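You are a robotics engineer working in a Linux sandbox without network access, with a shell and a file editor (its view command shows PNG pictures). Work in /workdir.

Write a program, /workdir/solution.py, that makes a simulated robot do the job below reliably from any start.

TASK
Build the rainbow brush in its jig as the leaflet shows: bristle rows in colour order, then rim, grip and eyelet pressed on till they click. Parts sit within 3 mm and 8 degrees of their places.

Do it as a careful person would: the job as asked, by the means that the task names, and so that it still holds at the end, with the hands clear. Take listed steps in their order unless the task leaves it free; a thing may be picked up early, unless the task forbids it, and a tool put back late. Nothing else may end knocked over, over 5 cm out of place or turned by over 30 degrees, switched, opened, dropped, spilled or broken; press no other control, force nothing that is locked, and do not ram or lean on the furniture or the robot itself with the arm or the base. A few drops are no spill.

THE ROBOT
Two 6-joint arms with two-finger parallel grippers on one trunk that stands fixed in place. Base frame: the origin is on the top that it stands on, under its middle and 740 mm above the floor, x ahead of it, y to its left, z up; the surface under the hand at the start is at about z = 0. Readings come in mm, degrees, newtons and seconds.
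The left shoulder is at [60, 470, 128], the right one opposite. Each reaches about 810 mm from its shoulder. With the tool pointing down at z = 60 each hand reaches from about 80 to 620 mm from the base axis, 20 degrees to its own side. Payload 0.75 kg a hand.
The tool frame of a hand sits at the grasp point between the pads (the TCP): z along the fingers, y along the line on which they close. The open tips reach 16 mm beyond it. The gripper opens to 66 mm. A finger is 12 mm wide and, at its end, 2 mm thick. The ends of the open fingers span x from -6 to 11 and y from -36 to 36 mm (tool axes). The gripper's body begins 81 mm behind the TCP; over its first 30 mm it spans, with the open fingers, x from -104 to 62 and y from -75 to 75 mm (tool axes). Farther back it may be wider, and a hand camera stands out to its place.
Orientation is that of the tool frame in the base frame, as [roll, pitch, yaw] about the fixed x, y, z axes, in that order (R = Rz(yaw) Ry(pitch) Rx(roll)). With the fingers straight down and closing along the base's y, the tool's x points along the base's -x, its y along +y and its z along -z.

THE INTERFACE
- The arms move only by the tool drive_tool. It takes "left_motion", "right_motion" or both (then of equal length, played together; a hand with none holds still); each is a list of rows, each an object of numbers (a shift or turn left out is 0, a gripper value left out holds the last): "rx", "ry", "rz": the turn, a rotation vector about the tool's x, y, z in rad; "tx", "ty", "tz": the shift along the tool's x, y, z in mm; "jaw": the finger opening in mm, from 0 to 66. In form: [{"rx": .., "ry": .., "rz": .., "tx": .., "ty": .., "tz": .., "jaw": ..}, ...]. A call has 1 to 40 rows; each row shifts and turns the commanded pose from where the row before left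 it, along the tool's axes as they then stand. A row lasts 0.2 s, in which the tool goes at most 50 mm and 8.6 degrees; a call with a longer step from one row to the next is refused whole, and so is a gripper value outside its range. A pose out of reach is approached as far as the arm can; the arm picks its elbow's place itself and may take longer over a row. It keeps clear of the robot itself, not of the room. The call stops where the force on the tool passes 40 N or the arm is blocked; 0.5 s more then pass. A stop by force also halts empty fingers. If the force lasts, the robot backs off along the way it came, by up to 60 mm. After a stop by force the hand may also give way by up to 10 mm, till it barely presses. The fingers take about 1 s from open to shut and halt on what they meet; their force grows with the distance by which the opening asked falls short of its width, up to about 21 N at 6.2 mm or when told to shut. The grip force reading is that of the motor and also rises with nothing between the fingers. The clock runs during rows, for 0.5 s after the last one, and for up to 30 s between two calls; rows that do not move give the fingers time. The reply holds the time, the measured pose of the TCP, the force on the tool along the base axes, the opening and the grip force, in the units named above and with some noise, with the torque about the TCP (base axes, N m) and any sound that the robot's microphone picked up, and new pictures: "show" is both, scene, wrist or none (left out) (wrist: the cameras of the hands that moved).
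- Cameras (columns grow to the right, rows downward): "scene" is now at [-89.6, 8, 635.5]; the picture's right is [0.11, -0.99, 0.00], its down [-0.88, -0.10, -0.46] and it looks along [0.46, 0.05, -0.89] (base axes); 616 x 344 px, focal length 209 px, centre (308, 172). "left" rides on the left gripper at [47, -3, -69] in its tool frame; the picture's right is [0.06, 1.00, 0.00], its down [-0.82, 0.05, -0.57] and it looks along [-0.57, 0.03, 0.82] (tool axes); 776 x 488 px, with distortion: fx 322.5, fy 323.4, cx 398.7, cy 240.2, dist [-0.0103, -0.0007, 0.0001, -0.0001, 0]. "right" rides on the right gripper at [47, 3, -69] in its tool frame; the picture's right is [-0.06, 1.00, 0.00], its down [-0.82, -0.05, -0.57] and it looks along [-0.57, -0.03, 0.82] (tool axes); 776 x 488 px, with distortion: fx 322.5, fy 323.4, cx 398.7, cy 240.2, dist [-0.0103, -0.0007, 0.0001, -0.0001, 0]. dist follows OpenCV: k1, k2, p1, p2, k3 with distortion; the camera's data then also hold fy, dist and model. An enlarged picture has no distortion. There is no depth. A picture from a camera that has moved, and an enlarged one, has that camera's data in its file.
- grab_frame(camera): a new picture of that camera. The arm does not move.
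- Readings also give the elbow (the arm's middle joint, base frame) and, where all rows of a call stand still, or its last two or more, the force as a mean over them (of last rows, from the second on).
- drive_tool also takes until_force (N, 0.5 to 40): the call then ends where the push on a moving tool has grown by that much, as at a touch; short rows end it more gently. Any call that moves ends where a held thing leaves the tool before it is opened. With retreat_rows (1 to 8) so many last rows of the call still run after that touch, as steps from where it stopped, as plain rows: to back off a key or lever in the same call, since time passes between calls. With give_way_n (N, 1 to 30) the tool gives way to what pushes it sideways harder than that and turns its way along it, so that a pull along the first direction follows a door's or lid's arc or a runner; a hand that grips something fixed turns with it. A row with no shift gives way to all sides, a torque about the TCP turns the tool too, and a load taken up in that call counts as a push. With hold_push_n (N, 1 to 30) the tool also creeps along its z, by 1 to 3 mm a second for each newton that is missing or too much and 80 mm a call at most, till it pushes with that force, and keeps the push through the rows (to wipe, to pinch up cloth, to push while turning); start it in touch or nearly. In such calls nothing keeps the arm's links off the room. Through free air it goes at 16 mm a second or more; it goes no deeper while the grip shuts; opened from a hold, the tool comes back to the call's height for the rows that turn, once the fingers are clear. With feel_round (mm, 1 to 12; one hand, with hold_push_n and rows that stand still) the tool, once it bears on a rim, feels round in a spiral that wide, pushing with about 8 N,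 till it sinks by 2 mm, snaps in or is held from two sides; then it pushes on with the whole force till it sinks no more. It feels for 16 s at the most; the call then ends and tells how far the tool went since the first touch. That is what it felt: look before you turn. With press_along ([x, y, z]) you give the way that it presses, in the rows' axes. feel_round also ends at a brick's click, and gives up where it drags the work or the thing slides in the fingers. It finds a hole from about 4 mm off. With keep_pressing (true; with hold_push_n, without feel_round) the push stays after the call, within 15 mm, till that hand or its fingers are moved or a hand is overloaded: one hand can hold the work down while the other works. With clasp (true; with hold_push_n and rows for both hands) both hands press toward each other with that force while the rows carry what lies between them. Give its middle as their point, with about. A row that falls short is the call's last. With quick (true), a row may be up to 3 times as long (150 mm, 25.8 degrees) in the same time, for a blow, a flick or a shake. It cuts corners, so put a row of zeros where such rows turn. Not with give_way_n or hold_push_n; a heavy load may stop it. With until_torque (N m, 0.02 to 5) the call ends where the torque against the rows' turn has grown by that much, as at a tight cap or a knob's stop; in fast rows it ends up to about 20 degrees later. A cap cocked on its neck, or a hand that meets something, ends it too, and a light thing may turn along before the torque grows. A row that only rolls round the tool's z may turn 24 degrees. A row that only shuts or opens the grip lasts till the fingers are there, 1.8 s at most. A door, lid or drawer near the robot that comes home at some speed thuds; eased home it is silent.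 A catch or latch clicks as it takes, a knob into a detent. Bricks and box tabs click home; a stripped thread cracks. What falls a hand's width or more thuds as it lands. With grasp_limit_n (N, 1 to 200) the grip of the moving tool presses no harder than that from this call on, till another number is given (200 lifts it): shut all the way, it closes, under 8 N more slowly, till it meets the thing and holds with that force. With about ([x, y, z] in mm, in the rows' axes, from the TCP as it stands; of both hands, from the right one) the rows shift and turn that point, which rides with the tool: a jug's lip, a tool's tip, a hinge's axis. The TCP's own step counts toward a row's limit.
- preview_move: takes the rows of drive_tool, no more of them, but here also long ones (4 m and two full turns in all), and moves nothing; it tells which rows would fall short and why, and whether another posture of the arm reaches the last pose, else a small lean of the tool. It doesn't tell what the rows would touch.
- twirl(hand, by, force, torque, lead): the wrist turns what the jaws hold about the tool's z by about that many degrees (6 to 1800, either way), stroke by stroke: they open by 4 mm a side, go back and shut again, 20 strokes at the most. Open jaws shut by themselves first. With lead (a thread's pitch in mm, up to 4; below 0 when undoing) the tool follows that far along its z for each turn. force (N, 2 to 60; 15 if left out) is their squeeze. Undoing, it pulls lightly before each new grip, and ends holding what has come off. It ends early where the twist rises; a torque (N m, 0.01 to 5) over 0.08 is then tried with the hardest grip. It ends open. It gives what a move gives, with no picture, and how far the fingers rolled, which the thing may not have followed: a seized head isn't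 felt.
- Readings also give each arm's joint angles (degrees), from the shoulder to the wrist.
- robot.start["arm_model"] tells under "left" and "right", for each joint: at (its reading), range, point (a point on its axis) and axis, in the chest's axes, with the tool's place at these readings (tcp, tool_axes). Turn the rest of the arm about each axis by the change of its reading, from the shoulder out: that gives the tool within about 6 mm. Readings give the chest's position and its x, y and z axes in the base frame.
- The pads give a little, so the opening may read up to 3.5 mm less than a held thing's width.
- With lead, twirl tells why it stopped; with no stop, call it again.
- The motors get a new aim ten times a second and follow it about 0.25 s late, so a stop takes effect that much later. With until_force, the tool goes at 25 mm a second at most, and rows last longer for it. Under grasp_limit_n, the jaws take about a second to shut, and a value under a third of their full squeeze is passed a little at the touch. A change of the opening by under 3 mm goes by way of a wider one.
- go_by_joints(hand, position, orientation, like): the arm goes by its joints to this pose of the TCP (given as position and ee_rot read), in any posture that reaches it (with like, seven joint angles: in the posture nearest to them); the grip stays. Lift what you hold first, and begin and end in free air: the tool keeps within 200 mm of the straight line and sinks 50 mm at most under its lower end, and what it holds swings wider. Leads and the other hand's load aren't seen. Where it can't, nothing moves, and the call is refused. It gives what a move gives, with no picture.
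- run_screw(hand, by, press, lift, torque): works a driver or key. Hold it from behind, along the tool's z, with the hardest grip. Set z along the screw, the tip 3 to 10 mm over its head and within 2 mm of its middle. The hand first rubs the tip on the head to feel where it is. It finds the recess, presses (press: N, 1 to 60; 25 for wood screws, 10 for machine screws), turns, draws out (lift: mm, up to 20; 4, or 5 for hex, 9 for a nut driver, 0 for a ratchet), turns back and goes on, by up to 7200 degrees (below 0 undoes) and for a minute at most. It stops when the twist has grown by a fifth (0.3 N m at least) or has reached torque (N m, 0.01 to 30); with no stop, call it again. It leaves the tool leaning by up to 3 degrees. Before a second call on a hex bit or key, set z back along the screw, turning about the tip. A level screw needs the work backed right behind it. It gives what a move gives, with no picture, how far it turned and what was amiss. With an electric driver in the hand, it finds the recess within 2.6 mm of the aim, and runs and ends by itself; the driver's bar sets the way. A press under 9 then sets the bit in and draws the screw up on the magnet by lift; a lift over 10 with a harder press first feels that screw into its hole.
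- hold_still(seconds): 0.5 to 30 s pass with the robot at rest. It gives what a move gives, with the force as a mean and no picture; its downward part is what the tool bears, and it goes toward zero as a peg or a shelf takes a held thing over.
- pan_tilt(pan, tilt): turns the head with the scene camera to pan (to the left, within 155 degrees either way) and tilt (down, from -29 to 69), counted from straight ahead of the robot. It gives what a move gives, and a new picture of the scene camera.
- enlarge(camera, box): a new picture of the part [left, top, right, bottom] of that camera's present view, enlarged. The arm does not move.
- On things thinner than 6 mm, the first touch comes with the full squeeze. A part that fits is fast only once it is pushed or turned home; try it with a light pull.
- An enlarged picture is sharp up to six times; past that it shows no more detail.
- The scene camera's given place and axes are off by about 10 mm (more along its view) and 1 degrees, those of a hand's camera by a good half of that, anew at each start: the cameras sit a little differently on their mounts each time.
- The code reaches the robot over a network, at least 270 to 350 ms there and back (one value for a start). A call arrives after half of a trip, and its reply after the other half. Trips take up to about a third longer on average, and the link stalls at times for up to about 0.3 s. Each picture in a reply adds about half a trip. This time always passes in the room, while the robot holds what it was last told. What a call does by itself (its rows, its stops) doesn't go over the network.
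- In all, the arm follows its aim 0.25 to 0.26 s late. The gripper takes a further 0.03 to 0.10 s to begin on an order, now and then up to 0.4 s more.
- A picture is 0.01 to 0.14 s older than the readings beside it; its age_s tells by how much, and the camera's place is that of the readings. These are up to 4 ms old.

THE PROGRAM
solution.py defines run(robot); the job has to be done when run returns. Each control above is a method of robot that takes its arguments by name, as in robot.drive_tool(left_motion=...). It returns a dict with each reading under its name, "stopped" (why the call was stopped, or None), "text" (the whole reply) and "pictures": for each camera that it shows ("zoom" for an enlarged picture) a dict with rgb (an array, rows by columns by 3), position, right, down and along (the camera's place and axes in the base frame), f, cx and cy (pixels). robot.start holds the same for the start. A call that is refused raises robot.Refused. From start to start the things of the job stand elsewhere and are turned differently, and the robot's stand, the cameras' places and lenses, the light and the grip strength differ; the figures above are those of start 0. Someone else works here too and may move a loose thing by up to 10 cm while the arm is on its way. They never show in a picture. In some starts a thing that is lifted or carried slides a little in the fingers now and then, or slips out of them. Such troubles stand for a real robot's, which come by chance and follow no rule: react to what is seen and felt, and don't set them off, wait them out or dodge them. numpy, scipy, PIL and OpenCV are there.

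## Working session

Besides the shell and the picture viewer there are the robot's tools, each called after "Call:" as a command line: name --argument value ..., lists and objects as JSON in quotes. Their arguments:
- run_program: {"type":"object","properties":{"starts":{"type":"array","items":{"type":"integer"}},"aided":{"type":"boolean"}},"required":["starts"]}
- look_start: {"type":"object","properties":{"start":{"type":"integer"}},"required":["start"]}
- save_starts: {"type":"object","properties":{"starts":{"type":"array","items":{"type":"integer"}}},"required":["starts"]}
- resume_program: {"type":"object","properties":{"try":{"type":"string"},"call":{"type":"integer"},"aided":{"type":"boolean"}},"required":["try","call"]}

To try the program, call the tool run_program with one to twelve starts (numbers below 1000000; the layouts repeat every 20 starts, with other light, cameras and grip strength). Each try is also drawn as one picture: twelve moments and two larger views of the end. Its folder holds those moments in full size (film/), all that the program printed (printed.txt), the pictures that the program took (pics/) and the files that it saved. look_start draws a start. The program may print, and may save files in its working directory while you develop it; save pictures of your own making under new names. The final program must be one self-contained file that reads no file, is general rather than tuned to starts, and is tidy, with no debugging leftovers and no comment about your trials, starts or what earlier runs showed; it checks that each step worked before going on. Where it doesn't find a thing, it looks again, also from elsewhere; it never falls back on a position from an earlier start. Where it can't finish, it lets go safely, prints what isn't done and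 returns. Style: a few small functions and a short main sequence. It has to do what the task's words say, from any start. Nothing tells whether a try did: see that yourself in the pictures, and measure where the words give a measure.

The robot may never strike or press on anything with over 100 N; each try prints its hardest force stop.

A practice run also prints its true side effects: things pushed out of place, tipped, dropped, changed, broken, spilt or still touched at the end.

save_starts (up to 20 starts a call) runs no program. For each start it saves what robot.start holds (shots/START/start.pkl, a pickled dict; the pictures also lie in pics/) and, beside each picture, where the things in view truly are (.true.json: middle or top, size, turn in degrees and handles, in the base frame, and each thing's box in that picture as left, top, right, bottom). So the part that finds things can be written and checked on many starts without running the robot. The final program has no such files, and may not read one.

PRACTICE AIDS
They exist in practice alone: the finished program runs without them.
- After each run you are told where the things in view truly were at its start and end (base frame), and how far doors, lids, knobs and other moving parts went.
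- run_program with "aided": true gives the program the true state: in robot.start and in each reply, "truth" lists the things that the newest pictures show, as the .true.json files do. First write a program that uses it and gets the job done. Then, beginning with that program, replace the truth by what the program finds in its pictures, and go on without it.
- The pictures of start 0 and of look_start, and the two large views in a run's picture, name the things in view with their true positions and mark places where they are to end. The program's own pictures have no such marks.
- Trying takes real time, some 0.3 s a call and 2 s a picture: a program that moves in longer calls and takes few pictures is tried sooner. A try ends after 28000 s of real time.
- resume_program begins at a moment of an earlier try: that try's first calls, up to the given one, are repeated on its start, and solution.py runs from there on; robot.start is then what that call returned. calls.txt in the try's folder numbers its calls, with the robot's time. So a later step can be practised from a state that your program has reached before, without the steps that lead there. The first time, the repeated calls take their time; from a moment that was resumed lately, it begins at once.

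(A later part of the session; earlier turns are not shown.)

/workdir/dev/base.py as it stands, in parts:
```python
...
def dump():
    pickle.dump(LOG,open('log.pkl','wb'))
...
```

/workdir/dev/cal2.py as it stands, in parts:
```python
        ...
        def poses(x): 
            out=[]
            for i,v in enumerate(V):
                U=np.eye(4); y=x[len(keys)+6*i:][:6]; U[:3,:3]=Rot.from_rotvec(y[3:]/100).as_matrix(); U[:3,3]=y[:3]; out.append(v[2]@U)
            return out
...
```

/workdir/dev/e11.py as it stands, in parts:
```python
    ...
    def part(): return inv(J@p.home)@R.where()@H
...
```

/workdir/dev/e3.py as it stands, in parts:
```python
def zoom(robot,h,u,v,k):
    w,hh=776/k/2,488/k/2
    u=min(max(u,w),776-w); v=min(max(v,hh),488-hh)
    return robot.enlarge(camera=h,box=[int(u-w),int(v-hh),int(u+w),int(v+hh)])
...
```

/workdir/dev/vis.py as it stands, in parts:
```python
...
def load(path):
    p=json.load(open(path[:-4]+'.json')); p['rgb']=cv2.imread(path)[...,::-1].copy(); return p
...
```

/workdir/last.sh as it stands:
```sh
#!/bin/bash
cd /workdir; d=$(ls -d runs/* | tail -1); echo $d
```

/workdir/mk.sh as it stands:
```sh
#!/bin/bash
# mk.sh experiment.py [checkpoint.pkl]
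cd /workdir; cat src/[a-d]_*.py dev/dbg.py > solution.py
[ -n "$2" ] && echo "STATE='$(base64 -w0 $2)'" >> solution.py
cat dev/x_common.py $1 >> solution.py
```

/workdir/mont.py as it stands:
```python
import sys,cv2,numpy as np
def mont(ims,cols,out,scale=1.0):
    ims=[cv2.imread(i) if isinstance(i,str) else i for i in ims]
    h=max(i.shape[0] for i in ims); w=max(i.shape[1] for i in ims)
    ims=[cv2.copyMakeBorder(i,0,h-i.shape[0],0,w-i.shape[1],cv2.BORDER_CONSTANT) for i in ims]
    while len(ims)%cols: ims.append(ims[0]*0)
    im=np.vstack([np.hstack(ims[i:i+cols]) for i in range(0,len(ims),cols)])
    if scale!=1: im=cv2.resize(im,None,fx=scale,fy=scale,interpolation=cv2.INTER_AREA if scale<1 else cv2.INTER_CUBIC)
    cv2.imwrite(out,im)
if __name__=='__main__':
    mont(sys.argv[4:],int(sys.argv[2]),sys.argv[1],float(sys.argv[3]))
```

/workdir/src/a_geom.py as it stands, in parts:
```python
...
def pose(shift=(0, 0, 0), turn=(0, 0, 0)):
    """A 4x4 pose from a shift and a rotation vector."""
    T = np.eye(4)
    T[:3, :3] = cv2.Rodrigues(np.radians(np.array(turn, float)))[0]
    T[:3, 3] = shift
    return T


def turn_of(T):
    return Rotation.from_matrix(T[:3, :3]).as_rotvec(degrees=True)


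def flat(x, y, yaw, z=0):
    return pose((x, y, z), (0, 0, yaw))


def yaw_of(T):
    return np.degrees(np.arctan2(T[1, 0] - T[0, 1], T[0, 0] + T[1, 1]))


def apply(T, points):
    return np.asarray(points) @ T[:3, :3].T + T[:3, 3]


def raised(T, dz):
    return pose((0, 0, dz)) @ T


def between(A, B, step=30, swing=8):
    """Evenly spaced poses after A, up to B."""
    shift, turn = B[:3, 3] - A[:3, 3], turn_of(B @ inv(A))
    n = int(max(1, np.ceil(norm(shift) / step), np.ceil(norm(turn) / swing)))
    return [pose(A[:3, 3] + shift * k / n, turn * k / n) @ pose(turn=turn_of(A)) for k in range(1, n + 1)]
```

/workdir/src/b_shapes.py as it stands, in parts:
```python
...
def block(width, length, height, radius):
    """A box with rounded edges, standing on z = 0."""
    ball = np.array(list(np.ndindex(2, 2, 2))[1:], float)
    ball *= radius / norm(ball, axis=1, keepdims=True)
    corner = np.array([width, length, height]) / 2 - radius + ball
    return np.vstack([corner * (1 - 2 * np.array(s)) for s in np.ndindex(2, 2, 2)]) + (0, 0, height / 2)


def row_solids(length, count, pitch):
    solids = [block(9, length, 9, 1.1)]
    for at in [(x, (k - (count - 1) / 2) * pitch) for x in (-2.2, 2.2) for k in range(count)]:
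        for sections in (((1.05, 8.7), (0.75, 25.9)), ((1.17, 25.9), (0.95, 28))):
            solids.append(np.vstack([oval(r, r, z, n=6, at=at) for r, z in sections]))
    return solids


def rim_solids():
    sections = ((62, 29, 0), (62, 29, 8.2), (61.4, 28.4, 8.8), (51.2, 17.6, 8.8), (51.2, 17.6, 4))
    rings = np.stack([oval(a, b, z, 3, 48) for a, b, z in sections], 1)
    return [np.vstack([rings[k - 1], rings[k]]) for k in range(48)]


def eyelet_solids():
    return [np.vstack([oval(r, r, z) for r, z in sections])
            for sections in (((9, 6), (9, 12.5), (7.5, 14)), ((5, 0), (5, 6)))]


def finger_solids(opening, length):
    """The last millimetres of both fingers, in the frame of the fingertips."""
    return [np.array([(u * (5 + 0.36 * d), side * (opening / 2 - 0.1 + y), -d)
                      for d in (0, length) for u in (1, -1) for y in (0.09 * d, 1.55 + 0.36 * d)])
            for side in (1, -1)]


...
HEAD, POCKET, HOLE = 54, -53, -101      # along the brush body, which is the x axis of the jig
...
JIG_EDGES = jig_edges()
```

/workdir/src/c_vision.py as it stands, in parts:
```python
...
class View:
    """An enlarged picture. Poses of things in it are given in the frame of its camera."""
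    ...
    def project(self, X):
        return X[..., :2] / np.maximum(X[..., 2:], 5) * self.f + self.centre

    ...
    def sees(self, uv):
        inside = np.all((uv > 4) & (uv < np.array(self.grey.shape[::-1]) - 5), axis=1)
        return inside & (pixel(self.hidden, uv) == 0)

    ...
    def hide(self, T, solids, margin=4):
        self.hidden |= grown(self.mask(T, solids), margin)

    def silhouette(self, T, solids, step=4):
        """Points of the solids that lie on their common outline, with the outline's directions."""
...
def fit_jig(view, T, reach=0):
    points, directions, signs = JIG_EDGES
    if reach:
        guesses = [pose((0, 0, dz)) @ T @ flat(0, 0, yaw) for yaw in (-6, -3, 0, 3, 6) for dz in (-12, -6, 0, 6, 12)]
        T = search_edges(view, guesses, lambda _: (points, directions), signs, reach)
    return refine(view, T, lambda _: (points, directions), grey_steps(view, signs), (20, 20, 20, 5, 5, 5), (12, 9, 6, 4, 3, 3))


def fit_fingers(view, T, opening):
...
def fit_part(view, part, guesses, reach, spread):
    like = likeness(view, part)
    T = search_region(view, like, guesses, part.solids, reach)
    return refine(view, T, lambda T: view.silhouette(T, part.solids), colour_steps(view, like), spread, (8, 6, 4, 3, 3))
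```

```bash
cd /workdir; mkdir -p old; cp -r src old/src_v1; cp dev/x_common.py dev/dbg.py old/; cat > src/d_arm.py <<'E'

# ------------------------------------------------------------------ the arms

SHOULDERS = {"left": np.array([60, 470, 128.]), "right": np.array([60, -470, 128.])}
JOINT_AXES = np.eye(3)[[2, 1, 1, 2, 1, 2]]
LINKS = ((0, 0, 0), (0, 0, 0), (60, 0, 300), (0, 0, 300), (0, 0, 0), (0, 0, 0))
LIMITS = np.array([(-165, -95, 41, -70, 15, -168), (165, 67, 170, 70, 120, 168)])
FRICTION = np.array([0.29, 0.7, 0.55, 0.12, 0.1, 0.22])     # degrees by which a turning joint trails its aim
STIFFNESS = np.array([43, 265, 227, 10.4, 37, 10.4])        # N m per radian
TIPS = pose((0, 0, 16))                 # the fingertips in the tool frame
HAND = 216                              # from the wrist to the fingertips
DOWN = pose(turn=(180, 0, 0))


class Trouble(Exception):
    """A step has not worked."""


def forward(side, q):
    """The pose of the fingertips at the joint angles q."""
    T = pose(SHOULDERS[side])
    for link, axis, angle in zip(LINKS, JOINT_AXES, q):
        T = T @ pose(link, axis * angle)
    return T @ pose((0, 0, HAND))


def joints(side, T):
    """The joint angles for a pose of the fingertips; the arm is stretched towards one out of reach."""
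    x, y, z = T[:3, 3] - HAND * T[:3, 2] - SHOULDERS[side]
    upper, crank = np.hypot(60, 300), np.arctan2(60, 300)
    bend = np.arccos(np.clip((x * x + y * y + z * z - upper ** 2 - 300 ** 2) / (600 * upper), -1, 1))
    lift = np.arctan2(np.hypot(x, y), z) - np.arctan2(300 * np.sin(bend), upper + 300 * np.cos(bend)) - crank
    waist, lift, elbow = np.degrees([np.arctan2(y, x), lift, bend + crank])
    M = inv(flat(0, 0, waist) @ pose(turn=(0, lift + elbow, 0))) @ T
    wrist = np.degrees([np.arctan2(M[1, 2], M[0, 2]), np.arccos(M[2, 2]), np.arctan2(M[2, 1], -M[2, 0])])
    return np.r_[waist, lift, elbow, wrist]


def sag(q):
    """How far gravity bends the joints from their aims."""
    upper, fore, hand = np.sin(np.radians([q[1] + 11.3, q[1] + q[2], q[1] + q[2] + q[4]]))
    return np.array([0, 1.1 * upper + 0.56 * fore + 0.18 * hand, 0.56 * fore + 0.13 * hand, 0, 0.2 * hand, 0])


def strain(side, q, force):
    """How far the aims must lie beyond the joints for the fingertips to push with this force."""
    levers = np.array([forward(side, q + step)[:3, 3] - forward(side, q)[:3, 3] for step in np.eye(6)]) / np.radians(1000)
    return np.degrees(levers @ force / STIFFNESS)


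def sweep(side, A, B):
    """Poses from A to B along which the joints turn evenly and the height changes evenly, with a soft start and stop."""
    a, b = joints(side, A), joints(side, B)

    def at(share):
        T = forward(side, a + (b - a) * share)
        return raised(T, A[2, 3] + (B[2, 3] - A[2, 3]) * share - T[2, 3])

    steps = [inv(at(k / 6)) @ at((k + 1) / 6) for k in range(6)]
    n = int(6 * max(max(norm(S[:3, 3]) / 28, norm(turn_of(S)) / 6.5) for S in steps)) + 4
    speed = np.minimum(3, np.minimum(np.arange(n) + 1, n - np.arange(n)))
    return [at(share) for share in np.cumsum(speed) / speed.sum()]


def row_between(A, B):
    """The row of drive_tool that leads from one pose of the fingertips to another, and the pose that it leads to."""
    step = TIPS @ inv(A) @ B @ inv(TIPS)
    shift, turn = step[:3, 3].round(1), np.radians(turn_of(step)).round(4)
    row = dict(zip(("tx", "ty", "tz", "rx", "ry", "rz"), np.r_[shift, turn].tolist()))
    return row, A @ inv(TIPS) @ pose(shift, np.degrees(turn)) @ TIPS


class Arm:
    """One arm. Its poses are those of the fingertips, corrected by what its camera has measured."""

    def __init__(self, robot, side):
        self.robot, self.side, self.reply = robot, side, robot.start
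        self.read_mount = inv(self.reading()) @ View(robot.start["pictures"][side]).camera
        self.mount = self.read_mount    # the camera, seen from the fingertips
        self.offsets = np.zeros(6)      # true joint angles less their readings
        self.balance = np.ones(3)       # white balance of the camera
        self.aim = None                 # the pose last commanded
        self.jig = None                 # the jig, as this arm has seen it

    def value(self, name):
        return self.reply[self.side + "_" + name]

    def reading(self):
        turn = Rotation.from_euler("xyz", self.value("ee_rot"), degrees=True).as_rotvec(degrees=True)
        return pose(self.value("position"), turn) @ TIPS

    def corrected(self, reading):
        return forward(self.side, joints(self.side, reading) + self.offsets)

    def where(self):
        return self.corrected(self.reading())

    def aim_for(self, T, lead=0):
        q = joints(self.side, T) - self.offsets
        return forward(self.side, q - sag(q) + lead)

    def reaches(self, T):
        q = joints(self.side, T) - self.offsets
        return np.all(q > LIMITS[0]) and np.all(q < LIMITS[1])

    def clears_robot(self, poses):
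        rows, aim = [], self.aim
        for T in poses[::-(len(poses) // 40 + 1)][::-1]:
            row, aim = row_between(aim, self.aim_for(T))
            rows.append(row)
        return "fall short" not in self.robot.preview_move(**{self.side + "_motion": rows})["text"]

    def swing(self, T):
        """Goes by the joints, through free air. After this the commanded pose is known exactly."""
        aim = self.aim_for(T)
        tool = aim @ inv(TIPS)
        self.reply = self.robot.go_by_joints(
            hand=self.side, position=tool[:3, 3].tolist(),
            orientation=Rotation.from_matrix(tool[:3, :3]).as_euler("xyz", degrees=True).tolist())
        self.aim = aim

    def drive(self, aims, jaw=None, **options):
        """Commands one row for each of these poses."""
        rows = []
        for goal in aims:
            for aim in between(self.aim, goal, 45, 8.3):
                row, self.aim = row_between(self.aim, aim)
                rows.append(row)
        if jaw is not None:
            rows[0]["jaw"] = float(jaw)
        for k in range(0, len(rows), 40):
            self.reply = self.robot.drive_tool(**{self.side + "_motion": rows[k:k + 40]}, **options)
            if self.reply["stopped"]:
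                raise Trouble(self.reply["stopped"])

    def follow(self, poses, forces=None, rest=2, **options):
        """Goes through the poses, with each joint's aim ahead of it by its friction and by the force to push with."""
        aims, last = [], joints(self.side, self.where())
        for k, T in enumerate(poses):
            q = joints(self.side, T)
            lead = FRICTION * np.clip((q - last) / 0.05, -1, 1)
            aims.append(self.aim_for(T, lead if forces is None else lead + strain(self.side, q, forces[k])))
            last = q
        self.drive(aims + aims[-1:] * rest, **options)

    def move(self, T, step=10, **options):
        self.follow(between(self.where(), T, step, 4), **options)

    def grip(self, opening):
        self.drive([self.aim], opening)

    def look(self, zoom=2.0, middle=(390, 225)):
        """An enlarged picture of the hand camera, with the fingers marked as hiding things."""
        half = np.array([388, 244]) / zoom
        middle = np.clip(middle, half, (776, 488) - half)
        box = np.rint(np.r_[middle - half, middle + half]).astype(int).tolist()
        view = View(self.robot.enlarge(camera=self.side, box=box)["pictures"]["zoom"], self.balance)
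        view.reading = view.camera @ inv(self.read_mount)
        view.camera = self.corrected(view.reading) @ self.mount
        view.hide(inv(self.mount), finger_solids(self.value("opening"), 60))
        return view

    def facing(self, point, yaw, distance, lean=0):
        """The pose from which the camera looks at a point."""
        T = flat(0, 0, yaw) @ DOWN @ pose(turn=(0, lean, 0))
        return pose(point - apply(T @ self.mount, (0, -0.15 * distance, distance))) @ T

E
cat > dev/dbg.py <<'E'

import pickle, base64, sys, time
LOG=[]
def strip(r):
    r=dict(r)
    if 'pictures' in r: r['pictures']={k:{a:b for a,b in v.items() if a!='rgb'} for k,v in r['pictures'].items()}
    return r
def heard(r): return [l for l in r['text'].split('\n') if not l.startswith(('left_','right_','time_s','chest','head','right joints','left joints'))]
class Rec:
    def __init__(s, robot): s.r=robot; s.start=robot.start; s.Refused=robot.Refused; LOG.append(('start',{},strip(robot.start)))
    def __getattr__(s,n):
        f=getattr(s.r,n)
        def g(**k):
            r=f(**k); LOG.append((n,k,strip(r)))
            if n in('drive_tool','go_by_joints','hold_still') and (r['stopped'] or 'sound' in r or 'heard' in r['text']): print('  #%d'%ncall(),r['stopped'],heard(r))
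            return r
        return g
BASE=[0]
def ncall(): return BASE[0]+len(LOG)-1
def ckpt(tag,**objs):
    class P(pickle.Pickler):
        def persistent_id(s,o):
            if isinstance(o,Rec): return 'robot'
            if isinstance(o,np.ndarray) and o.size>20000: return 'big'
            if type(o).__name__=='Part': return o.name
    P(open('ck_%s.pkl'%tag,'wb')).dump((ncall(),objs)); print('CKPT',tag,ncall())
def restore(robot):
    import io
    class U(pickle.Unpickler):
        def persistent_load(s,p): return robot if p=='robot' else None if p=='big' else [q for q in PARTS if q.name==p][0]
        def find_class(s,m,n): return globals()[n] if n in('Arm','Bench') else super().find_class(m,n)
    BASE[0],d=U(io.BytesIO(base64.b64decode(STATE))).load()
    return d
def tv(T): return np.r_[T[:3,3],turn_of(T)].round(1)
def show(a,tag=''):
    print(tag,'#%d'%ncall(),'t',a.reply['time_s'],'tips',a.where()[:3,3].round(1),'F',a.value('force'),'o',a.value('opening'),a.value('gripper_force'),a.reply['stopped'] or '',heard(a.reply))
def save(view,name,*items):
    im=np.clip(view.rgb[...,::-1],0,255).astype(np.uint8).copy()
    for T,P in items:
        if isinstance(P,list): P=view.silhouette(T,P)[0]
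        if not len(P): continue
        uv=view.project(apply(T,P))
        for (u,v),s in zip(uv,view.sees(uv)):
            if s: cv2.circle(im,(int(u*16),int(v*16)),10,(0,255,255),-1,cv2.LINE_AA,4)
    cv2.imwrite('o%03d_%s.jpg'%(ncall(),name),im)
def truth(name):
    for n,k,r in LOG[::-1]:
        for t in r.get('truth') or []:
            if t['name']==name: return t
def tr(*names): return [(t['centre'],t['yaw'],t['tilt']) if t else None for t in map(truth,names)]
def tpose(t): return flat(t['centre'][0],t['centre'][1],t['yaw'])
def run(robot):
    np.set_printoptions(suppress=True,linewidth=200,precision=2)
    try: main(Rec(robot))
    finally: pickle.dump(LOG,open('log.pkl','wb'))
E
cat > dev/x_common.py <<'E'
class Part:
    def __init__(s,name,solids,colour,home,depth,lead,tilt,height):
        s.name,s.solids,s.home,s.depth,s.lead,s.tilt,s.height=name,solids,home,depth,np.array(lead,float),np.array(tilt,float),height
        s.hue,s.hue_range,s.saturation=colour
ROWS=[('red',0,7,29,4,5.33),('orange',16,7,37,6,4.78),('yellow',48,8,42,7,4.58),('green',105,14,44,7,4.58),('teal',182,14,42,7,4.58),('blue',230,12,37,6,4.78),('purple',262,12,29,4,5.33)]
PARTS=[Part(n+' bristle row',row_solids(L,c,p),(h,r,.35),flat(HEAD+14*(k-3),0,0,15),9,(4.5,L/2,0),(-120/L,12,0),15) for k,(n,h,r,L,c,p) in enumerate(ROWS)]
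PARTS+=[Part('brush rim',rim_solids(),(327,14,.2),flat(HEAD,0,0,20),4,(50,17,0),(-2,1.5,0),4),
 Part('handle grip',[block(60,15,11,2)],(327,14,.2),flat(POCKET,0,0,16),4,(30,7.5,0),(-8,2.5,0),6.5),
 Part('hanging eyelet',eyelet_solids(),(36,14,.25),flat(HOLE,0,0,14),6,(5,0,0),(0,10,0),9)]
P={p.name.split()[0 if 'row' in p.name else 1]:p for p in PARTS}
def solve_arm(arm,sights,mount):
    def model(x): return mount@pose(x[6:9],x[9:12]), arm.jig@flat(*x[12:])
    def misses(x):
        M,J=model(x); out=[x/np.r_[1,1,1,3,3,3,.2,.2,.2,.5,.5,.5,20,20,3]]
        for q,T in sights:
            E=inv(J)@forward(arm.side,q+x[:6])@M@T; c=apply(inv(T),(0,0,150))
            out+=[(apply(E,c)-c)/.6,turn_of(E)/.25]
        return np.concatenate(out)
    s=least_squares(misses,np.zeros(15),loss='soft_l1'); x=s.x
    arm.offsets=x[:6]; arm.mount,arm.jig=model(x); print('cal',x,np.abs(s.fun[15:]).max())
def calibrate(arm,jig):
    arm.jig=jig; sights=[]; mount=arm.mount; s=1 if arm.side=='right' else -1
    for k,(X,yaw,d,lean) in enumerate(((0,180,200,0),(54,-100,160,0),(-60,110,160,0),(-40,150,170,-25),(40,-140,170,10)) if s>0 else ((0,180,200,0),(-54,100,160,0),(30,120,160,0),(-80,-150,170,-25),(-40,140,170,10))):
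        T=arm.facing(apply(arm.jig,(X,0,22)),yaw,d,lean); print(arm.reaches(T))
        arm.follow(sweep(arm.side,arm.where(),T)) if k else arm.swing(T)
        v=arm.look(1.6)
        if k==0:
            h=v.hidden; v.hidden=h*0; F,sh=fit_fingers(v,inv(mount),arm.value('opening')); save(v,'fing',(F,finger_solids(66,22))); print('fingers',tv(mount@F),sh); mount=arm.mount=inv(F); v.hide(F,finger_solids(66,60))
        J,sh=fit_jig(v,inv(v.camera)@arm.jig,90 if k<3 else 45); save(v,'jig',(J,JIG_EDGES[0])); print('jig',sh,tv(inv(arm.jig)@v.camera@J))
        sights.append((joints(arm.side,v.reading),J)); solve_arm(arm,sights,mount)
def level(W): return flat(W[0,3],W[1,3],yaw_of(W),W[2,3])
def see(arm,part,W,reach=50,yaws=range(-12,13,4),zoom=2,tag='part',spread=(5,5,5,.5,.5,5)):
    v=arm.look(zoom); C=inv(v.camera)
    T,sh=fit_part(v,part,[C@W@flat(0,0,y) for y in yaws],reach,spread); save(v,tag,(T,part.solids)); print(tag,'share',round(sh,2),'world',tv(v.camera@T),'hand',tv(DOWN@arm.mount@T))
    return v,T
def both(arm,p,H,J,tag='both',zoom=2,reach=16,done=()):
    v=arm.look(zoom); C=inv(v.camera)
    T,sh=fit_part(v,p,[inv(arm.mount)@H],reach,(3,3,3,3,3,3)); save(v,tag+'p',(T,p.solids)); v.hide(T,p.solids)
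    for q in done: v.hide(C@J@q.home,q.solids,8)
    K,sj=fit_jig(v,C@J); save(v,tag+'j',(K,JIG_EDGES[0]))
    E=inv(K@p.home)@T; print(tag,'shares %.2f %.2f'%(sh,sj),'part-home',tv(E),'hand',tv(DOWN@arm.mount@T),'dJ',tv(inv(J)@v.camera@K))
    return arm.mount@T,v.camera@K
def go(arm,*poses,**k):
    path=[arm.where()]
    for T in poses: path+=sweep(arm.side,path[-1],T)
    print('go',arm.reaches(poses[-1]),arm.clears_robot(path[1:])); arm.follow(path[1:],**k)
def pick(arm,p,W,lean=8,zoom=2):
    G=pose((0,0,p.height),(0,lean,0))@DOWN
    go(arm,raised(arm.where(),max(0,75-arm.where()[2,3])),raised(W@G,60),jaw=66)
    for dz in (25,14):
        v,T=see(arm,p,W,zoom=zoom); W=level(v.camera@T); W[2,3]=np.clip(W[2,3],-1,2); arm.move(raised(W@G,dz))
    v,T=see(arm,p,W,zoom=zoom); W=level(v.camera@T); arm.move(W@G,step=5); arm.grip(0); show(arm,'shut')
    H=inv(arm.where())@W; arm.move(raised(W@G,50)); v,T=see(arm,p,arm.where()@H,zoom=zoom,spread=(3,3,3,3,3,3))
    return arm.mount@T
def entry(p,home,off,k=1): return home@pose(p.lead+(0,0,p.depth)+off,p.tilt*k)@pose(-p.lead)
def lead_at(arm,p,home,H): return apply(inv(home)@arm.where()@H,p.lead)-p.lead-(0,0,p.depth)
def park(a): s=1 if a.side=='left' else -1; a.swing(flat(233,570*s,180+30*s,300)@DOWN)
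E
cat > dev/e15.py <<'E'
def main(robot):
    R=Arm(robot,'right'); L=Arm(robot,'left'); jig=tpose(truth('brush body'))
    park(R); calibrate(L,jig); park(L); calibrate(R,jig); ckpt('cal',R=R,L=L)
    p=P['rim']; W=R.jig@inv(jig)@tpose(truth(p.name))@flat(0,0,180)
    for f in (0,180): print(R.clears_robot([W@flat(0,0,f,64)@DOWN,W@flat(0,0,f,4)@DOWN]),joints('right',W@flat(0,0,f,4)@DOWN))
    H=pick(R,p,W@flat(0,0,180),lean=0,zoom=1.3); J=R.jig
    go(R,entry(p,J@p.home,(0,0,30))@inv(H)); H,J=both(R,p,H,J,zoom=1.3)
    R.move(entry(p,J@p.home,(0,0,8))@inv(H)); H,J=both(R,p,H,J,zoom=1.3)
    ckpt('rim',R=R,L=L,H=H,J=J)
E
./mk.sh dev/e15.py
```

```text
(no output)
```

Call:
run_program --starts '[0]' --aided true

```text
start 0: the program crashed; ended at 58 s after 22 calls; force stops 0; side effects: none; picture: runs/021_start0/film.png
truly, at the start (base frame, mm): red bristle row middle [241.0, 36.0, 14.0], turned 180.0 degrees; orange bristle row middle [238.0, -242.0, 14.0], turned 178.0 degrees; yellow bristle row middle [276.0, 296.0, 14.0], turned 49.0 degrees; green bristle row middle [453.0, -212.0, 14.0], turned -57.0 degrees; teal bristle row middle [271.0, -27.0, 14.0], turned 146.0 degrees; blue bristle row middle [484.0, -405.0, 14.0], turned 165.0 degrees; purple bristle row middle [336.0, 206.0, 14.0], turned -51.0 degrees; brush rim middle [134.0, -335.0, 5.0], turned 134.0 degrees; handle grip middle [493.0, 150.0, 6.0], turned -155.0 degrees; hanging eyelet middle [341.0, -295.0, 7.0], turned 63.0 degrees; brush body middle [370.0, -86.0, 16.0], turned -90.0 degrees; leaflet middle [616.0, -133.0, 133.0], turned -96.0 degrees; eyelet stand middle [335.0, -400.0, 5.0], turned -90.0 degrees
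truly, at the end (base frame, mm): red bristle row middle [241.0, 36.0, 14.0], turned 180.0 degrees; orange bristle row middle [238.0, -242.0, 14.0], turned 178.0 degrees; yellow bristle row middle [276.0, 296.0, 14.0], turned 49.0 degrees; green bristle row middle [453.0, -212.0, 14.0], turned -57.0 degrees; teal bristle row middle [271.0, -27.0, 14.0], turned 146.0 degrees; blue bristle row middle [484.0, -405.0, 14.0], turned 165.0 degrees; purple bristle row middle [336.0, 206.0, 14.0], turned -51.0 degrees; brush rim middle [134.0, -335.0, 5.0], turned 134.0 degrees; handle grip middle [493.0, 150.0, 6.0], turned -155.0 degrees; brush body middle [370.0, -86.0, 16.0], turned -90.0 degrees; leaflet middle [616.0, -133.0, 133.0], turned -96.0 degrees; eyelet stand middle [335.0, -400.0, 5.0], turned -90.0 degrees
 0.08  1.25 -3.97  2.24] 0.0707122916478505
False
jig 0.9579289588192607 [ -4.9  -8.6 -13.1  -1.3   1.2   0.1]
cal [-0.07  0.91 -0.14 -0.45  3.21  1.6   0.03 -0.06 -0.04  0.27  1.65  0.22  2.01 -0.65  1.09] 14.09932528179322
False
jig 0.965936371063019 [ 0.5 -0.1 -8.1 -0.   0.7 -0. ]
cal [-0.04  0.42 -0.69 -0.33  3.8   1.16  0.03 -0.07 -0.05  0.48  1.37  0.21 -0.17  0.23  0.33] 16.517566363086452
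False
jig 0.9458222046676946 [-8.6 -4.4 -0.5 -1.  -1.1  0.6]
cal [-0.04  0.32 -0.47  0.13  4.07  0.1  -0.03 -0.09 -0.05  0.2   0.44  0.68 -1.54 -0.52  0.36] 17.20436425242461
False
jig 0.9813419688592098 [-0.7  3.7 -0.7  0.1  0.8 -0.5]
cal [ 0.11  0.79 -1.39  0.28  4.25  1.91  0.01 -0.08 -0.03  0.27  0.42  0.26  1.41  1.71 -1.37] 16.884992092845508
True
fingers [-1.1 -4.4 -7.3 -0.2 -0.1  0.1] 0.46273681785121107
jig 0.9488839039546753 [ 5.5 -2.5  2.8 -2.   2.1 -5.3]
cal [ 0.42 -0.22 -0.14 -2.78  0.66 -2.33  0.    0.   -0.   -0.05 -0.01 -0.08  8.78  5.71 -1.99] 0.06588538644024115
True
jig 0.9761284789196035 [-4.5 -1.4 -0.5 -0.5  0.1 -0. ]
cal [-0.02  0.15 -0.85 -2.95  0.35 -3.25  0.02 -0.06 -0.06  0.48 -0.04 -0.22 -3.01  4.83  0.59] 1.7781586291631395
True
jig 0.9653102118254713 [ 2.2 -1.4 -0.4  0.3  0.3 -0.1]
cal [-0.04 -0.26 -0.17 -2.86  0.18 -3.76  0.01 -0.14 -0.12  0.46 -0.22 -0.24  2.96 -2.29  0.38] 3.507174069153211
True
jig 0.9305289394031871 [ 1.   2.2  1.2  0.1  0.1 -0.2]
cal [-0.02 -0.1  -0.37 -2.84  0.09 -4.09  0.   -0.16 -0.3   0.51 -0.34 -0.19 -0.83  0.89  0.17] 3.617568563920249
True
jig 0.9582809990833517 [-0.9 -0.4 -0.6 -0.1 -0.1  0.1]
cal [-0.03 -0.07 -0.44 -2.87  0.01 -4.34 -0.   -0.21 -0.44  0.55 -0.41 -0.16 -0.74  0.33  0.2 ] 2.5953162525055857
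Traceback (most recent call last):
  File "solution.py", line 550, in run
    try: main(Rec(robot))
         ~~~~^^^^^^^^^^^^
  File "solution.py", line 611, in main
    park(R); calibrate(L,jig); park(L); calibrate(R,jig); ckpt('cal',R=R,L=L)
                                                          ~~~~^^^^^^^^^^^^^^^
  File "solution.py", line 522, in ckpt
    P(open('ck_%s.pkl'%tag,'wb')).dump((ncall(),objs)); print('CKPT',tag,ncall())
    ~~~~~~~~~~~~~~~~~~~~~~~~~~~~~~~~~~^^^^^^^^^^^^^^^^
_pickle.PicklingError: Can't pickle <class '<run_path>.Arm'>: import of module '<run_path>' failed
```

```bash
cd /workdir; python3 - <<'E'
s=open('dev/dbg.py').read()
a=s.index('def ckpt'); b=s.index('def tv(')
s=s[:a]+'''def ckpt(tag,**objs):
    class P(pickle.Pickler):
        def persistent_id(s,o):
            if isinstance(o,Rec): return 'robot'
            if isinstance(o,np.ndarray) and o.size>20000: return 'big'
            if type(o).__name__=='Part': return o.name
            if isinstance(o,type) and o.__name__ in('Arm','Bench','Job'): return 'class '+o.__name__
    P(open('ck_%s.pkl'%tag,'wb'),protocol=1).dump((ncall(),objs)); print('CKPT',tag,ncall())
def restore(robot):
    import io
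    class U(pickle.Unpickler):
        def persistent_load(s,p): return robot if p=='robot' else None if p=='big' else globals()[p[6:]] if p.startswith('class ') else [q for q in PARTS if q.name==p][0]
    BASE[0],d=U(io.BytesIO(base64.b64decode(STATE))).load()
    return d
'''+s[b:]
open('dev/dbg.py','w').write(s)
s=open('dev/x_common.py').read()
a=s.index('def calibrate'); b=s.index('def level')
s=s[:a]+'''def calibrate(arm,jig):
    arm.jig=jig; sights=[]; mount=arm.mount; used=[]
    for k in range(5):
        C=[arm.facing(apply(arm.jig,(X,0,22)),yaw,d,lean) for X in (-70,-10,54) for yaw in range(90,271,20) for d in (160,190) for lean in (-25,0,12)]
        C=[T for T in C if arm.reaches(T) and T[2,3]>60]; Q=np.array([joints(arm.side,T) for T in C])*(2,1,1,2,2,.4)
        i=np.argmax(np.min([norm(Q-u,axis=1) for u in used],0)) if used else np.argmin(norm(Q-Q.mean(0),axis=1)); T=C[i]; used.append(Q[i]); print(len(C),joints(arm.side,T).round())
        arm.follow(sweep(arm.side,arm.where(),T)) if k else arm.swing(T)
        v=arm.look(1.6)
        if k==0:
            h=v.hidden; v.hidden=h*0; F,sh=fit_fingers(v,inv(mount),arm.value('opening')); save(v,'fing',(F,finger_solids(66,22))); print('fingers',tv(mount@F),sh); mount=arm.mount=inv(F); v.hide(F,finger_solids(66,60))
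        J,sh=fit_jig(v,inv(v.camera)@arm.jig,90 if k<3 else 45); save(v,'jig',(J,JIG_EDGES[0])); print('jig',sh,tv(inv(arm.jig)@v.camera@J))
        sights.append((joints(arm.side,v.reading),J)); solve_arm(arm,sights,mount)
'''+s[b:]
open('dev/x_common.py','w').write(s)
E
./mk.sh dev/e15.py
```

```text
(no output)
```

Call:
run_program --starts '[0]' --aided true

```text
start 0: the program ran to its end; ended at 88 s after 40 calls; force stops 0; side effects: none; picture: runs/022_start0/film.png
truly, at the start (base frame, mm): red bristle row middle [241.0, 36.0, 14.0], turned 180.0 degrees; orange bristle row middle [238.0, -242.0, 14.0], turned 178.0 degrees; yellow bristle row middle [276.0, 296.0, 14.0], turned 49.0 degrees; green bristle row middle [453.0, -212.0, 14.0], turned -57.0 degrees; teal bristle row middle [271.0, -27.0, 14.0], turned 146.0 degrees; blue bristle row middle [484.0, -405.0, 14.0], turned 165.0 degrees; purple bristle row middle [336.0, 206.0, 14.0], turned -51.0 degrees; brush rim middle [134.0, -335.0, 5.0], turned 134.0 degrees; handle grip middle [493.0, 150.0, 6.0], turned -155.0 degrees; hanging eyelet middle [341.0, -295.0, 7.0], turned 63.0 degrees; brush body middle [370.0, -86.0, 16.0], turned -90.0 degrees; leaflet middle [616.0, -133.0, 133.0], turned -96.0 degrees; eyelet stand middle [335.0, -400.0, 5.0], turned -90.0 degrees
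truly, at the end (base frame, mm): red bristle row middle [241.0, 36.0, 14.0], turned 180.0 degrees; orange bristle row middle [238.0, -242.0, 14.0], turned 178.0 degrees; yellow bristle row middle [276.0, 296.0, 14.0], turned 49.0 degrees; green bristle row middle [453.0, -212.0, 14.0], turned -57.0 degrees; teal bristle row middle [271.0, -27.0, 14.0], turned 146.0 degrees; blue bristle row middle [484.0, -405.0, 14.0], turned 165.0 degrees; purple bristle row middle [336.0, 206.0, 14.0], turned -51.0 degrees; brush rim middle [134.0, -335.0, 5.0], turned 134.0 degrees; handle grip middle [493.0, 150.0, 6.0], turned -155.0 degrees; brush body middle [370.0, -86.0, 16.0], turned -90.0 degrees; leaflet middle [616.0, -133.0, 133.0], turned -96.0 degrees; eyelet stand middle [335.0, -400.0, 5.0], turned -90.0 degrees
 0.35 -11.12  -6.6    0.97] 13.068650981181449
39 [ -56.   42.   50.   -7.   79. -145.]
jig 0.9254210365965775 [  1.9 -10.5   3.1  -0.4  -2.6  -0.4]
cal [ 0.11 -2.89  2.02  0.29  3.26  1.32 -0.12 -0.07 -0.23  1.34 -0.49  0.85 -1.68 -2.42 -0.62] 11.513354124988075
40 [-75.  39.  58.  25.  82. -88.]
jig 0.60328400097422 [-8.4 10.5  0.8 -0.8 -1.1  1.2]
cal [ 0.07 -1.94  1.25  0.56  3.61  2.04 -0.11 -0.01 -5.01  0.66 -0.54  0.83 -0.64 -0.03 -0.71] 12.255056376326365
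151 [54. 27. 76.  0. 77. 44.]
fingers [ 0.  -4.4 -1.  -0.3 -0.1  0.1] 0.47559827980874964
jig 0.957551286575642 [ 4.6 -0.7  3.1 -2.   2.  -5.6]
cal [ 0.41  0.31  0.17 -2.67 -0.33 -2.22  0.   -0.    0.   -0.04  0.   -0.06  5.18  7.2  -2.15] 0.06935554270046101
151 [ 35.   3. 119.  23.  39. -50.]
jig 0.9296860619526793 [-1.8 -1.9  2.4 -1.2  0.6  0.2]
cal [ 0.08  0.01  0.69 -2.94 -1.18 -2.77 -0.02 -0.03  0.01  0.47 -0.39 -0.14  2.39  2.89  0.02] 1.2057684819044332
151 [ 59.   6. 115. -27.  45.  66.]
jig 0.9094488067905908 [-0.2 -2.2  1.3 -0.2  0.8  0.7]
cal [-0.08  0.45  0.1  -2.83 -0.73 -3.42  0.   -0.08 -0.01  0.33 -0.32 -0.29 -0.64  0.45  0.71] 1.8164473866660618
151 [ 56.  48.  47. -14. 106. 144.]
jig 0.9514100598395987 [ 1.9 -1.5 -0.4  0.2  0.1  0.1]
cal [-0.03  0.07  0.66 -2.83 -0.92 -3.63  0.   -0.14 -0.11  0.33 -0.41 -0.23  1.78 -2.22  0.2 ] 3.2244988561618104
151 [ 71.  31.  72. -26.  74.  88.]
jig 0.9450901790470272 [ 0.1  0.7  0.2  0.  -0.2  0.2]
cal [ 0.01  0.07  0.65 -2.83 -0.93 -3.34  0.01 -0.15 -0.11  0.35 -0.37 -0.32 -0.24 -0.04 -0.11] 2.8064582750061957
CKPT cal 22
False [ 59.96 -23.48 157.13   0.    46.35 -72.69]
False [ 59.96 -23.48 157.13   0.    46.35 107.31]
go True True
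part share 0.95 world [ 137.8 -342.3   -0.4    0.     0.   132.3] hand [ -4.8   3.2 -64.9   0.3   0.2  -0.4]
part share 0.91 world [ 137.8 -342.6   -0.3   -0.1    0.   132.3] hand [ -2.8   1.2 -53.9  -0.3  -0.1  -0.3]
part share 0.89 world [ 137.9 -342.7   -0.3    0.     0.   132.3] hand [ -4.    0.8 -53.1  -0.5  -0.   -0.4]
shut #33 t 74.9 tips [ 135.6 -340.7   50.6] F [-1.1, -0.9, 1.4] o 0.0 16.8  []
part share 0.11 world [ 136.  -342.7   49.3    0.5   -0.4  118. ] hand [ -1.9  -0.6 -50.9  -0.8  -0.7 -14.7]
go True True
both shares 0.14 0.97 part-home [-7.1 -4.1 87.6 -2.9  1.2 -0.5] hand [ -3.5  -1.5 -50.1  -1.   -1.  -15.9] dJ [-3.7  0.1 -1.   0.3  0.1 -0. ]
both shares 0.05 0.97 part-home [-9.4 -5.2 61.9 -2.2  1.5  0.9] hand [ -4.4  -1.9 -50.6  -0.7  -0.8 -15.5] dJ [ 0.5 -0.5  0.3 -0.1 -0.   0. ]
CKPT rim 40
```

```bash
cd /workdir; cat $(./last.sh)/printed.txt | head -40; ls $(./last.sh)
```

```text
39 [-67.  38.  62.   9.  57. -21.]
fingers [ 3.4 -2.2 -7.1  0.1 -0.3 -0.1] 0.41063845763713014
jig 0.9394079794291577 [19.6 -2.8 -0.6 -0.3 -5.   3.6]
cal [-0.14 -1.12 -0.3   1.    5.15  2.65  0.    0.   -0.    0.07 -0.01  0.06  0.18 -0.61  1.62] 0.1339274135653762
38 [-46.  20.  91. -21.  53.  54.]
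jig 0.9449868999035831 [  9.  -10.1  -2.8  -0.4  -0.1  -1.1]
cal [ 0.05 -0.79 -0.67  0.78  3.17  2.31 -0.03  0.01 -0.05  1.37 -0.11  0.18  9.33  2.19  0.06] 5.495510581559108
31 [-58.  43.  42.   0.  95.  12.]
jig 0.90785818370328 [-6.1 -1.1 -5.2  0.8 -0.4 -0. ]
cal [ -0.07  -2.63   1.67   0.22   3.22   1.47  -0.01   0.03  -0.08   1.38   0.28   0.35 -11.12  -6.6    0.97] 13.068650981181449
39 [ -56.   42.   50.   -7.   79. -145.]
jig 0.9254210365965775 [  1.9 -10.5   3.1  -0.4  -2.6  -0.4]
cal [ 0.11 -2.89  2.02  0.29  3.26  1.32 -0.12 -0.07 -0.23  1.34 -0.49  0.85 -1.68 -2.42 -0.62] 11.513354124988075
40 [-75.  39.  58.  25.  82. -88.]
jig 0.60328400097422 [-8.4 10.5  0.8 -0.8 -1.1  1.2]
cal [ 0.07 -1.94  1.25  0.56  3.61  2.04 -0.11 -0.01 -5.01  0.66 -0.54  0.83 -0.64 -0.03 -0.71] 12.255056376326365
151 [54. 27. 76.  0. 77. 44.]
fingers [ 0.  -4.4 -1.  -0.3 -0.1  0.1] 0.47559827980874964
jig 0.957551286575642 [ 4.6 -0.7  3.1 -2.   2.  -5.6]
cal [ 0.41  0.31  0.17 -2.67 -0.33 -2.22  0.   -0.    0.   -0.04  0.   -0.06  5.18  7.2  -2.15] 0.06935554270046101
151 [ 35.   3. 119.  23.  39. -50.]
jig 0.9296860619526793 [-1.8 -1.9  2.4 -1.2  0.6  0.2]
cal [ 0.08  0.01  0.69 -2.94 -1.18 -2.77 -0.02 -0.03  0.01  0.47 -0.39 -0.14  2.39  2.89  0.02] 1.2057684819044332
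151 [ 59.   6. 115. -27.  45.  66.]
jig 0.9094488067905908 [-0.2 -2.2  1.3 -0.2  0.8  0.7]
cal [-0.08  0.45  0.1  -2.83 -0.73 -3.42  0.   -0.08 -0.01  0.33 -0.32 -0.29 -0.64  0.45  0.71] 1.8164473866660618
151 [ 56.  48.  47. -14. 106. 144.]
jig 0.9514100598395987 [ 1.9 -1.5 -0.4  0.2  0.1  0.1]
cal [-0.03  0.07  0.66 -2.83 -0.92 -3.63  0.   -0.14 -0.11  0.33 -0.41 -0.23  1.78 -2.22  0.2 ] 3.2244988561618104
151 [ 71.  31.  72. -26.  74.  88.]
jig 0.9450901790470272 [ 0.1  0.7  0.2  0.  -0.2  0.2]
cal [ 0.01  0.07  0.65 -2.83 -0.93 -3.34  0.01 -0.15 -0.11  0.35 -0.37 -0.32 -0.24 -0.04 -0.11] 2.8064582750061957
CKPT cal 22
False [ 59.96 -23.48 157.13   0.    46.35 -72.69]
False [ 59.96 -23.48 157.13   0.    46.35 107.31]
go True True
part share 0.95 world [ 137.8 -342.3   -0.4    0.     0.   132.3] hand [ -4.8   3.2 -64.9   0.3   0.2  -0.4]
part share 0.91 world [ 137.8 -342.6   -0.3   -0.1    0.   132.3] hand [ -2.8   1.2 -53.9  -0.3  -0.1  -0.3]
part share 0.89 world [ 137.9 -342.7   -0.3    0.     0.   132.3] hand [ -4.    0.8 -53.1  -0.5  -0.   -0.4]
shut #33 t 74.9 tips [ 135.6 -340.7   50.6] F [-1.1, -0.9, 1.4] o 0.0 16.8  []
calls.txt
ck_cal.pkl
ck_rim.pkl
film
film.png
log.pkl
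o003_fing.jpg
o003_jig.jpg
o005_jig.jpg
o007_jig.jpg
o009_jig.jpg
o011_jig.jpg
o014_fing.jpg
o014_jig.jpg
o016_jig.jpg
o018_jig.jpg
o020_jig.jpg
o022_jig.jpg
o027_part.jpg
o029_part.jpg
o031_part.jpg
o035_part.jpg
o038_bothj.jpg
o038_bothp.jpg
o040_bothj.jpg
o040_bothp.jpg
pics
printed.txt
solution.py
```

```bash
cd /workdir; python3 mont.py v/m.png 3 0.55 runs/022_start0/o003_fing.jpg runs/022_start0/o014_fing.jpg runs/022_start0/o005_jig.jpg runs/022_start0/o007_jig.jpg runs/022_start0/o009_jig.jpg runs/022_start0/o011_jig.jpg; cat > dev/lib.py <<'E'
import glob,pickle,json,os,sys
exec(''.join(open(f).read() for f in sorted(glob.glob('/workdir/src/[a-d]_*.py'))))
exec(open('/workdir/dev/dbg.py').read())
np.set_printoptions(suppress=True,linewidth=200,precision=2)
def pic(path):
    j=json.load(open(path[:-4]+'.json')); j['rgb']=cv2.imread(path)[...,::-1]; return j
E
python3 - <<'E'
exec(open('/workdir/dev/lib.py').read())
L=pickle.load(open('runs/022_start0/log.pkl','rb'))
for i,(n,k,r) in enumerate(L[:23]):
    if 'left_position' in r:
        s='left' if i<12 else 'right'
        T=pose(r[s+'_position'],Rotation.from_euler('xyz',r[s+'_ee_rot'],degrees=True).as_rotvec(degrees=True))@TIPS
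        print(i,n,joints(s,T),np.delete(r[s+'_joint angles'],2), r[s+'_force'])
    else: print(i,n,list(r))
E
ls runs/022_start0/pics | head; cat runs/022_start0/pics/*zoom.json | head -c 600
```

```text
0 start [-49.07  -2.09  81.88  -0.   101.27 -48.87] [ 49.   -2.   81.8   0.1 101.3  48.8] [-0.4, -0.4, -0.6]
1 go_by_joints [-49.07  -2.04  81.83  -0.08 101.35 -48.88] [ 49.   -2.   81.8   0.2 101.3  48.8] [-0.5, 0.1, -0.5]
2 go_by_joints [-67.27  36.76  62.08   8.44  57.2  -20.75] [67.3 36.9 62.  -8.5 57.2 20.8] [-3.3, 7.2, -0.2]
3 enlarge ['stopped', 'text', '1.58 times; it has an f, cx and cy of its own', 'truth', 'pictures']
4 drive_tool [-46.17  20.49  91.46 -22.14  47.52  51.23] [ 46.2  20.6  91.4  22.1  47.5 -51.3] [4.0, -5.4, 0.4]
5 enlarge ['stopped', 'text', '1.58 times; it has an f, cx and cy of its own', 'truth', 'pictures']
6 drive_tool [-57.73  43.29  42.73  -0.67  91.97  10.24] [ 57.7  43.5  42.4   0.7  92.1 -10.3] [-5.4, 8.6, -2.4]
7 enlarge ['stopped', 'text', '1.58 times; it has an f, cx and cy of its own', 'truth', 'pictures']
8 drive_tool [ -55.72   44.23   47.73   -7.01   76.09 -146.43] [ 55.7  44.3  47.7   7.1  76.  146.4] [-0.2, 0.7, -0.1]
9 enlarge ['stopped', 'text', '1.58 times; it has an f, cx and cy of its own', 'truth', 'pictures']
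10 drive_tool [-75.35  41.81  56.07  24.75  78.42 -89.97] [ 75.3  41.9  56.  -24.7  78.4  89.9] [1.7, -8.6, 0.0]
11 enlarge ['stopped', 'text', '1.58 times; it has an f, cx and cy of its own', 'truth', 'pictures']
12 go_by_joints [-29.98 -27.18  98.94   0.11 108.44   0.06] [-30.  -27.1  98.9   0.1 108.4   0. ] [1.6, -0.1, -0.1]
13 go_by_joints [53.87 26.28 76.71  0.08 76.66 43.65] [53.9 26.4 76.6  0.1 76.6 43.6] [-3.4, -5.2, -0.5]
14 enlarge ['stopped', 'text', '1.58 times; it has an f, cx and cy of its own', 'truth', 'pictures']
15 drive_tool [ 34.93   3.09 118.81  25.11  39.43 -47.47] [ 35.    3.2 118.7  25.1  39.4 -47.5] [3.7, 3.3, -1.0]
16 enlarge ['stopped', 'text', '1.58 times; it has an f, cx and cy of its own', 'truth', 'pictures']
17 drive_tool [ 58.61   6.01 114.84 -23.6   45.61  68.03] [ 58.6   6.2 114.6 -23.5  45.7  67.8] [0.2, -0.9, 0.1]
18 enlarge ['stopped', 'text', '1.58 times; it has an f, cx and cy of its own', 'truth', 'pictures']
19 drive_tool [ 55.53  46.85  46.63 -11.33 106.88 147.15] [ 55.5  46.9  46.6 -11.3 106.8 147.1] [-6.2, -7.3, -0.8]
20 enlarge ['stopped', 'text', '1.58 times; it has an f, cx and cy of its own', 'truth', 'pictures']
21 drive_tool [ 71.53  31.41  71.61 -22.86  75.03  92.  ] [ 71.5  31.5  71.5 -22.8  75.   91.9] [1.9, 8.3, -1.0]
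22 enlarge ['stopped', 'text', '1.58 times; it has an f, cx and cy of its own', 'truth', 'pictures']
000_left.json
000_left.png
000_right.json
000_right.png
000_scene.json
000_scene.png
003_zoom.json
003_zoom.png
006_zoom.json
006_zoom.png
{"position": [268.8, -26.0, 147.3], "right": [0.7251, 0.688, -0.0299], "down": [0.358, -0.3398, 0.8697], "along": [0.5881, -0.6414, -0.4926], "f": 510.3, "cx": 401.8, "cy": 268.1, "age_s": 0.033}{"position": [366.4, 134.2, 137.3], "right": [0.99, 0.1408, -0.0085], "down": [0.0721, -0.4525, 0.8888], "along": [0.1214, -0.8806, -0.458], "f": 510.3, "cx": 401.8, "cy": 268.1, "age_s": 0.031}{"position": [334.4, 43.9, 193.1], "right": [0.9027, 0.4303, -0.0072], "down": [0.3468, -0.7177, 0.6039], "along": [0.2547, -0.5476, -0.797], "f": 510.3, "cx": 401.8, "cy": 268.1, "age_s": 0.033}{"position": [37
```

View /workdir/v/m.png

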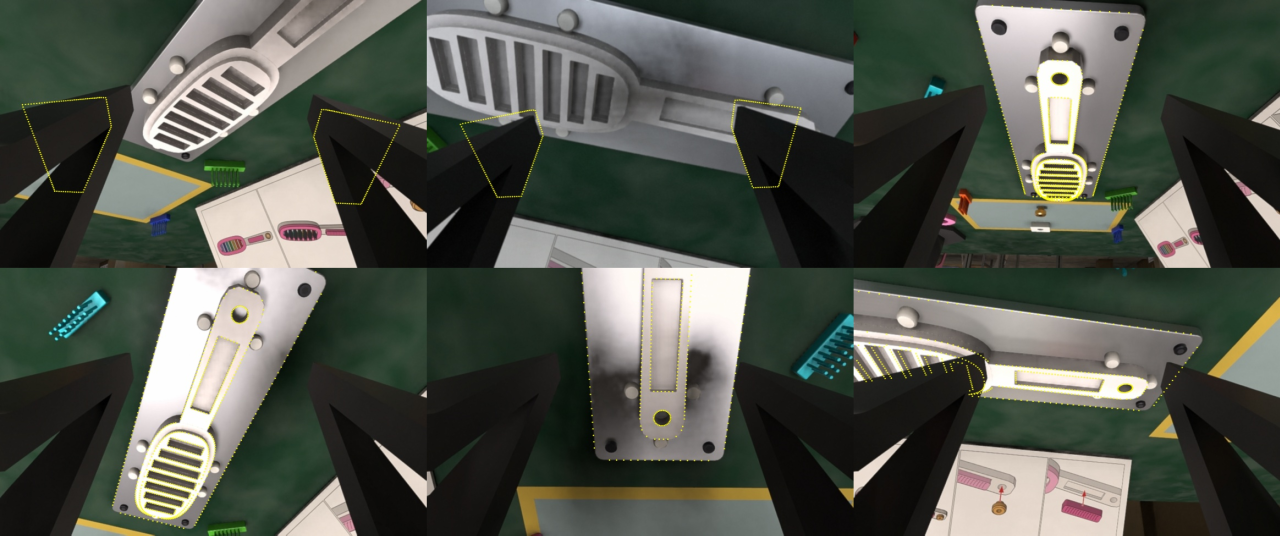

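```bash
cd /workdir; cat > dev/fin.py <<'E'
exec(open('/workdir/dev/lib.py').read())
fs=sorted(glob.glob('runs/022_start0/pics/*zoom.png')); L=pickle.load(open('runs/022_start0/log.pkl','rb'))
ims=[]
for s,ff in (('left',fs[:5]),('right',fs[5:10])):
    V=[View(pic(f)) for f in ff]; v=V[0]; v.grey=np.max([w.grey for w in V],0); v.rgb=np.dstack([v.grey]*3)*16
    r=L[0][2]; T=pose(r[s+'_position'],Rotation.from_euler('xyz',r[s+'_ee_rot'],degrees=True).as_rotvec(degrees=True))@TIPS
    p=dict(r['pictures'][s]); p['rgb']=np.zeros((4,4,3)); mount=inv(T)@View(p).camera
    F,sh=fit_fingers(v,inv(mount),66); print(tv(mount@F),sh)
    os.chdir('v'); save(v,s,(F,finger_solids(66,22))); os.chdir('..')
E
python3 dev/fin.py; python3 mont.py v/m.png 2 1 v/o-01_left.jpg v/o-01_right.jpg
```

```text
[ 3.7 -2.2 -4.5  0.1 -0.2 -0.1] 0.4422444499357966
[-1.8 -3.9 -3.9  0.1  0.1 -0.1] 0.4173928506912723
```

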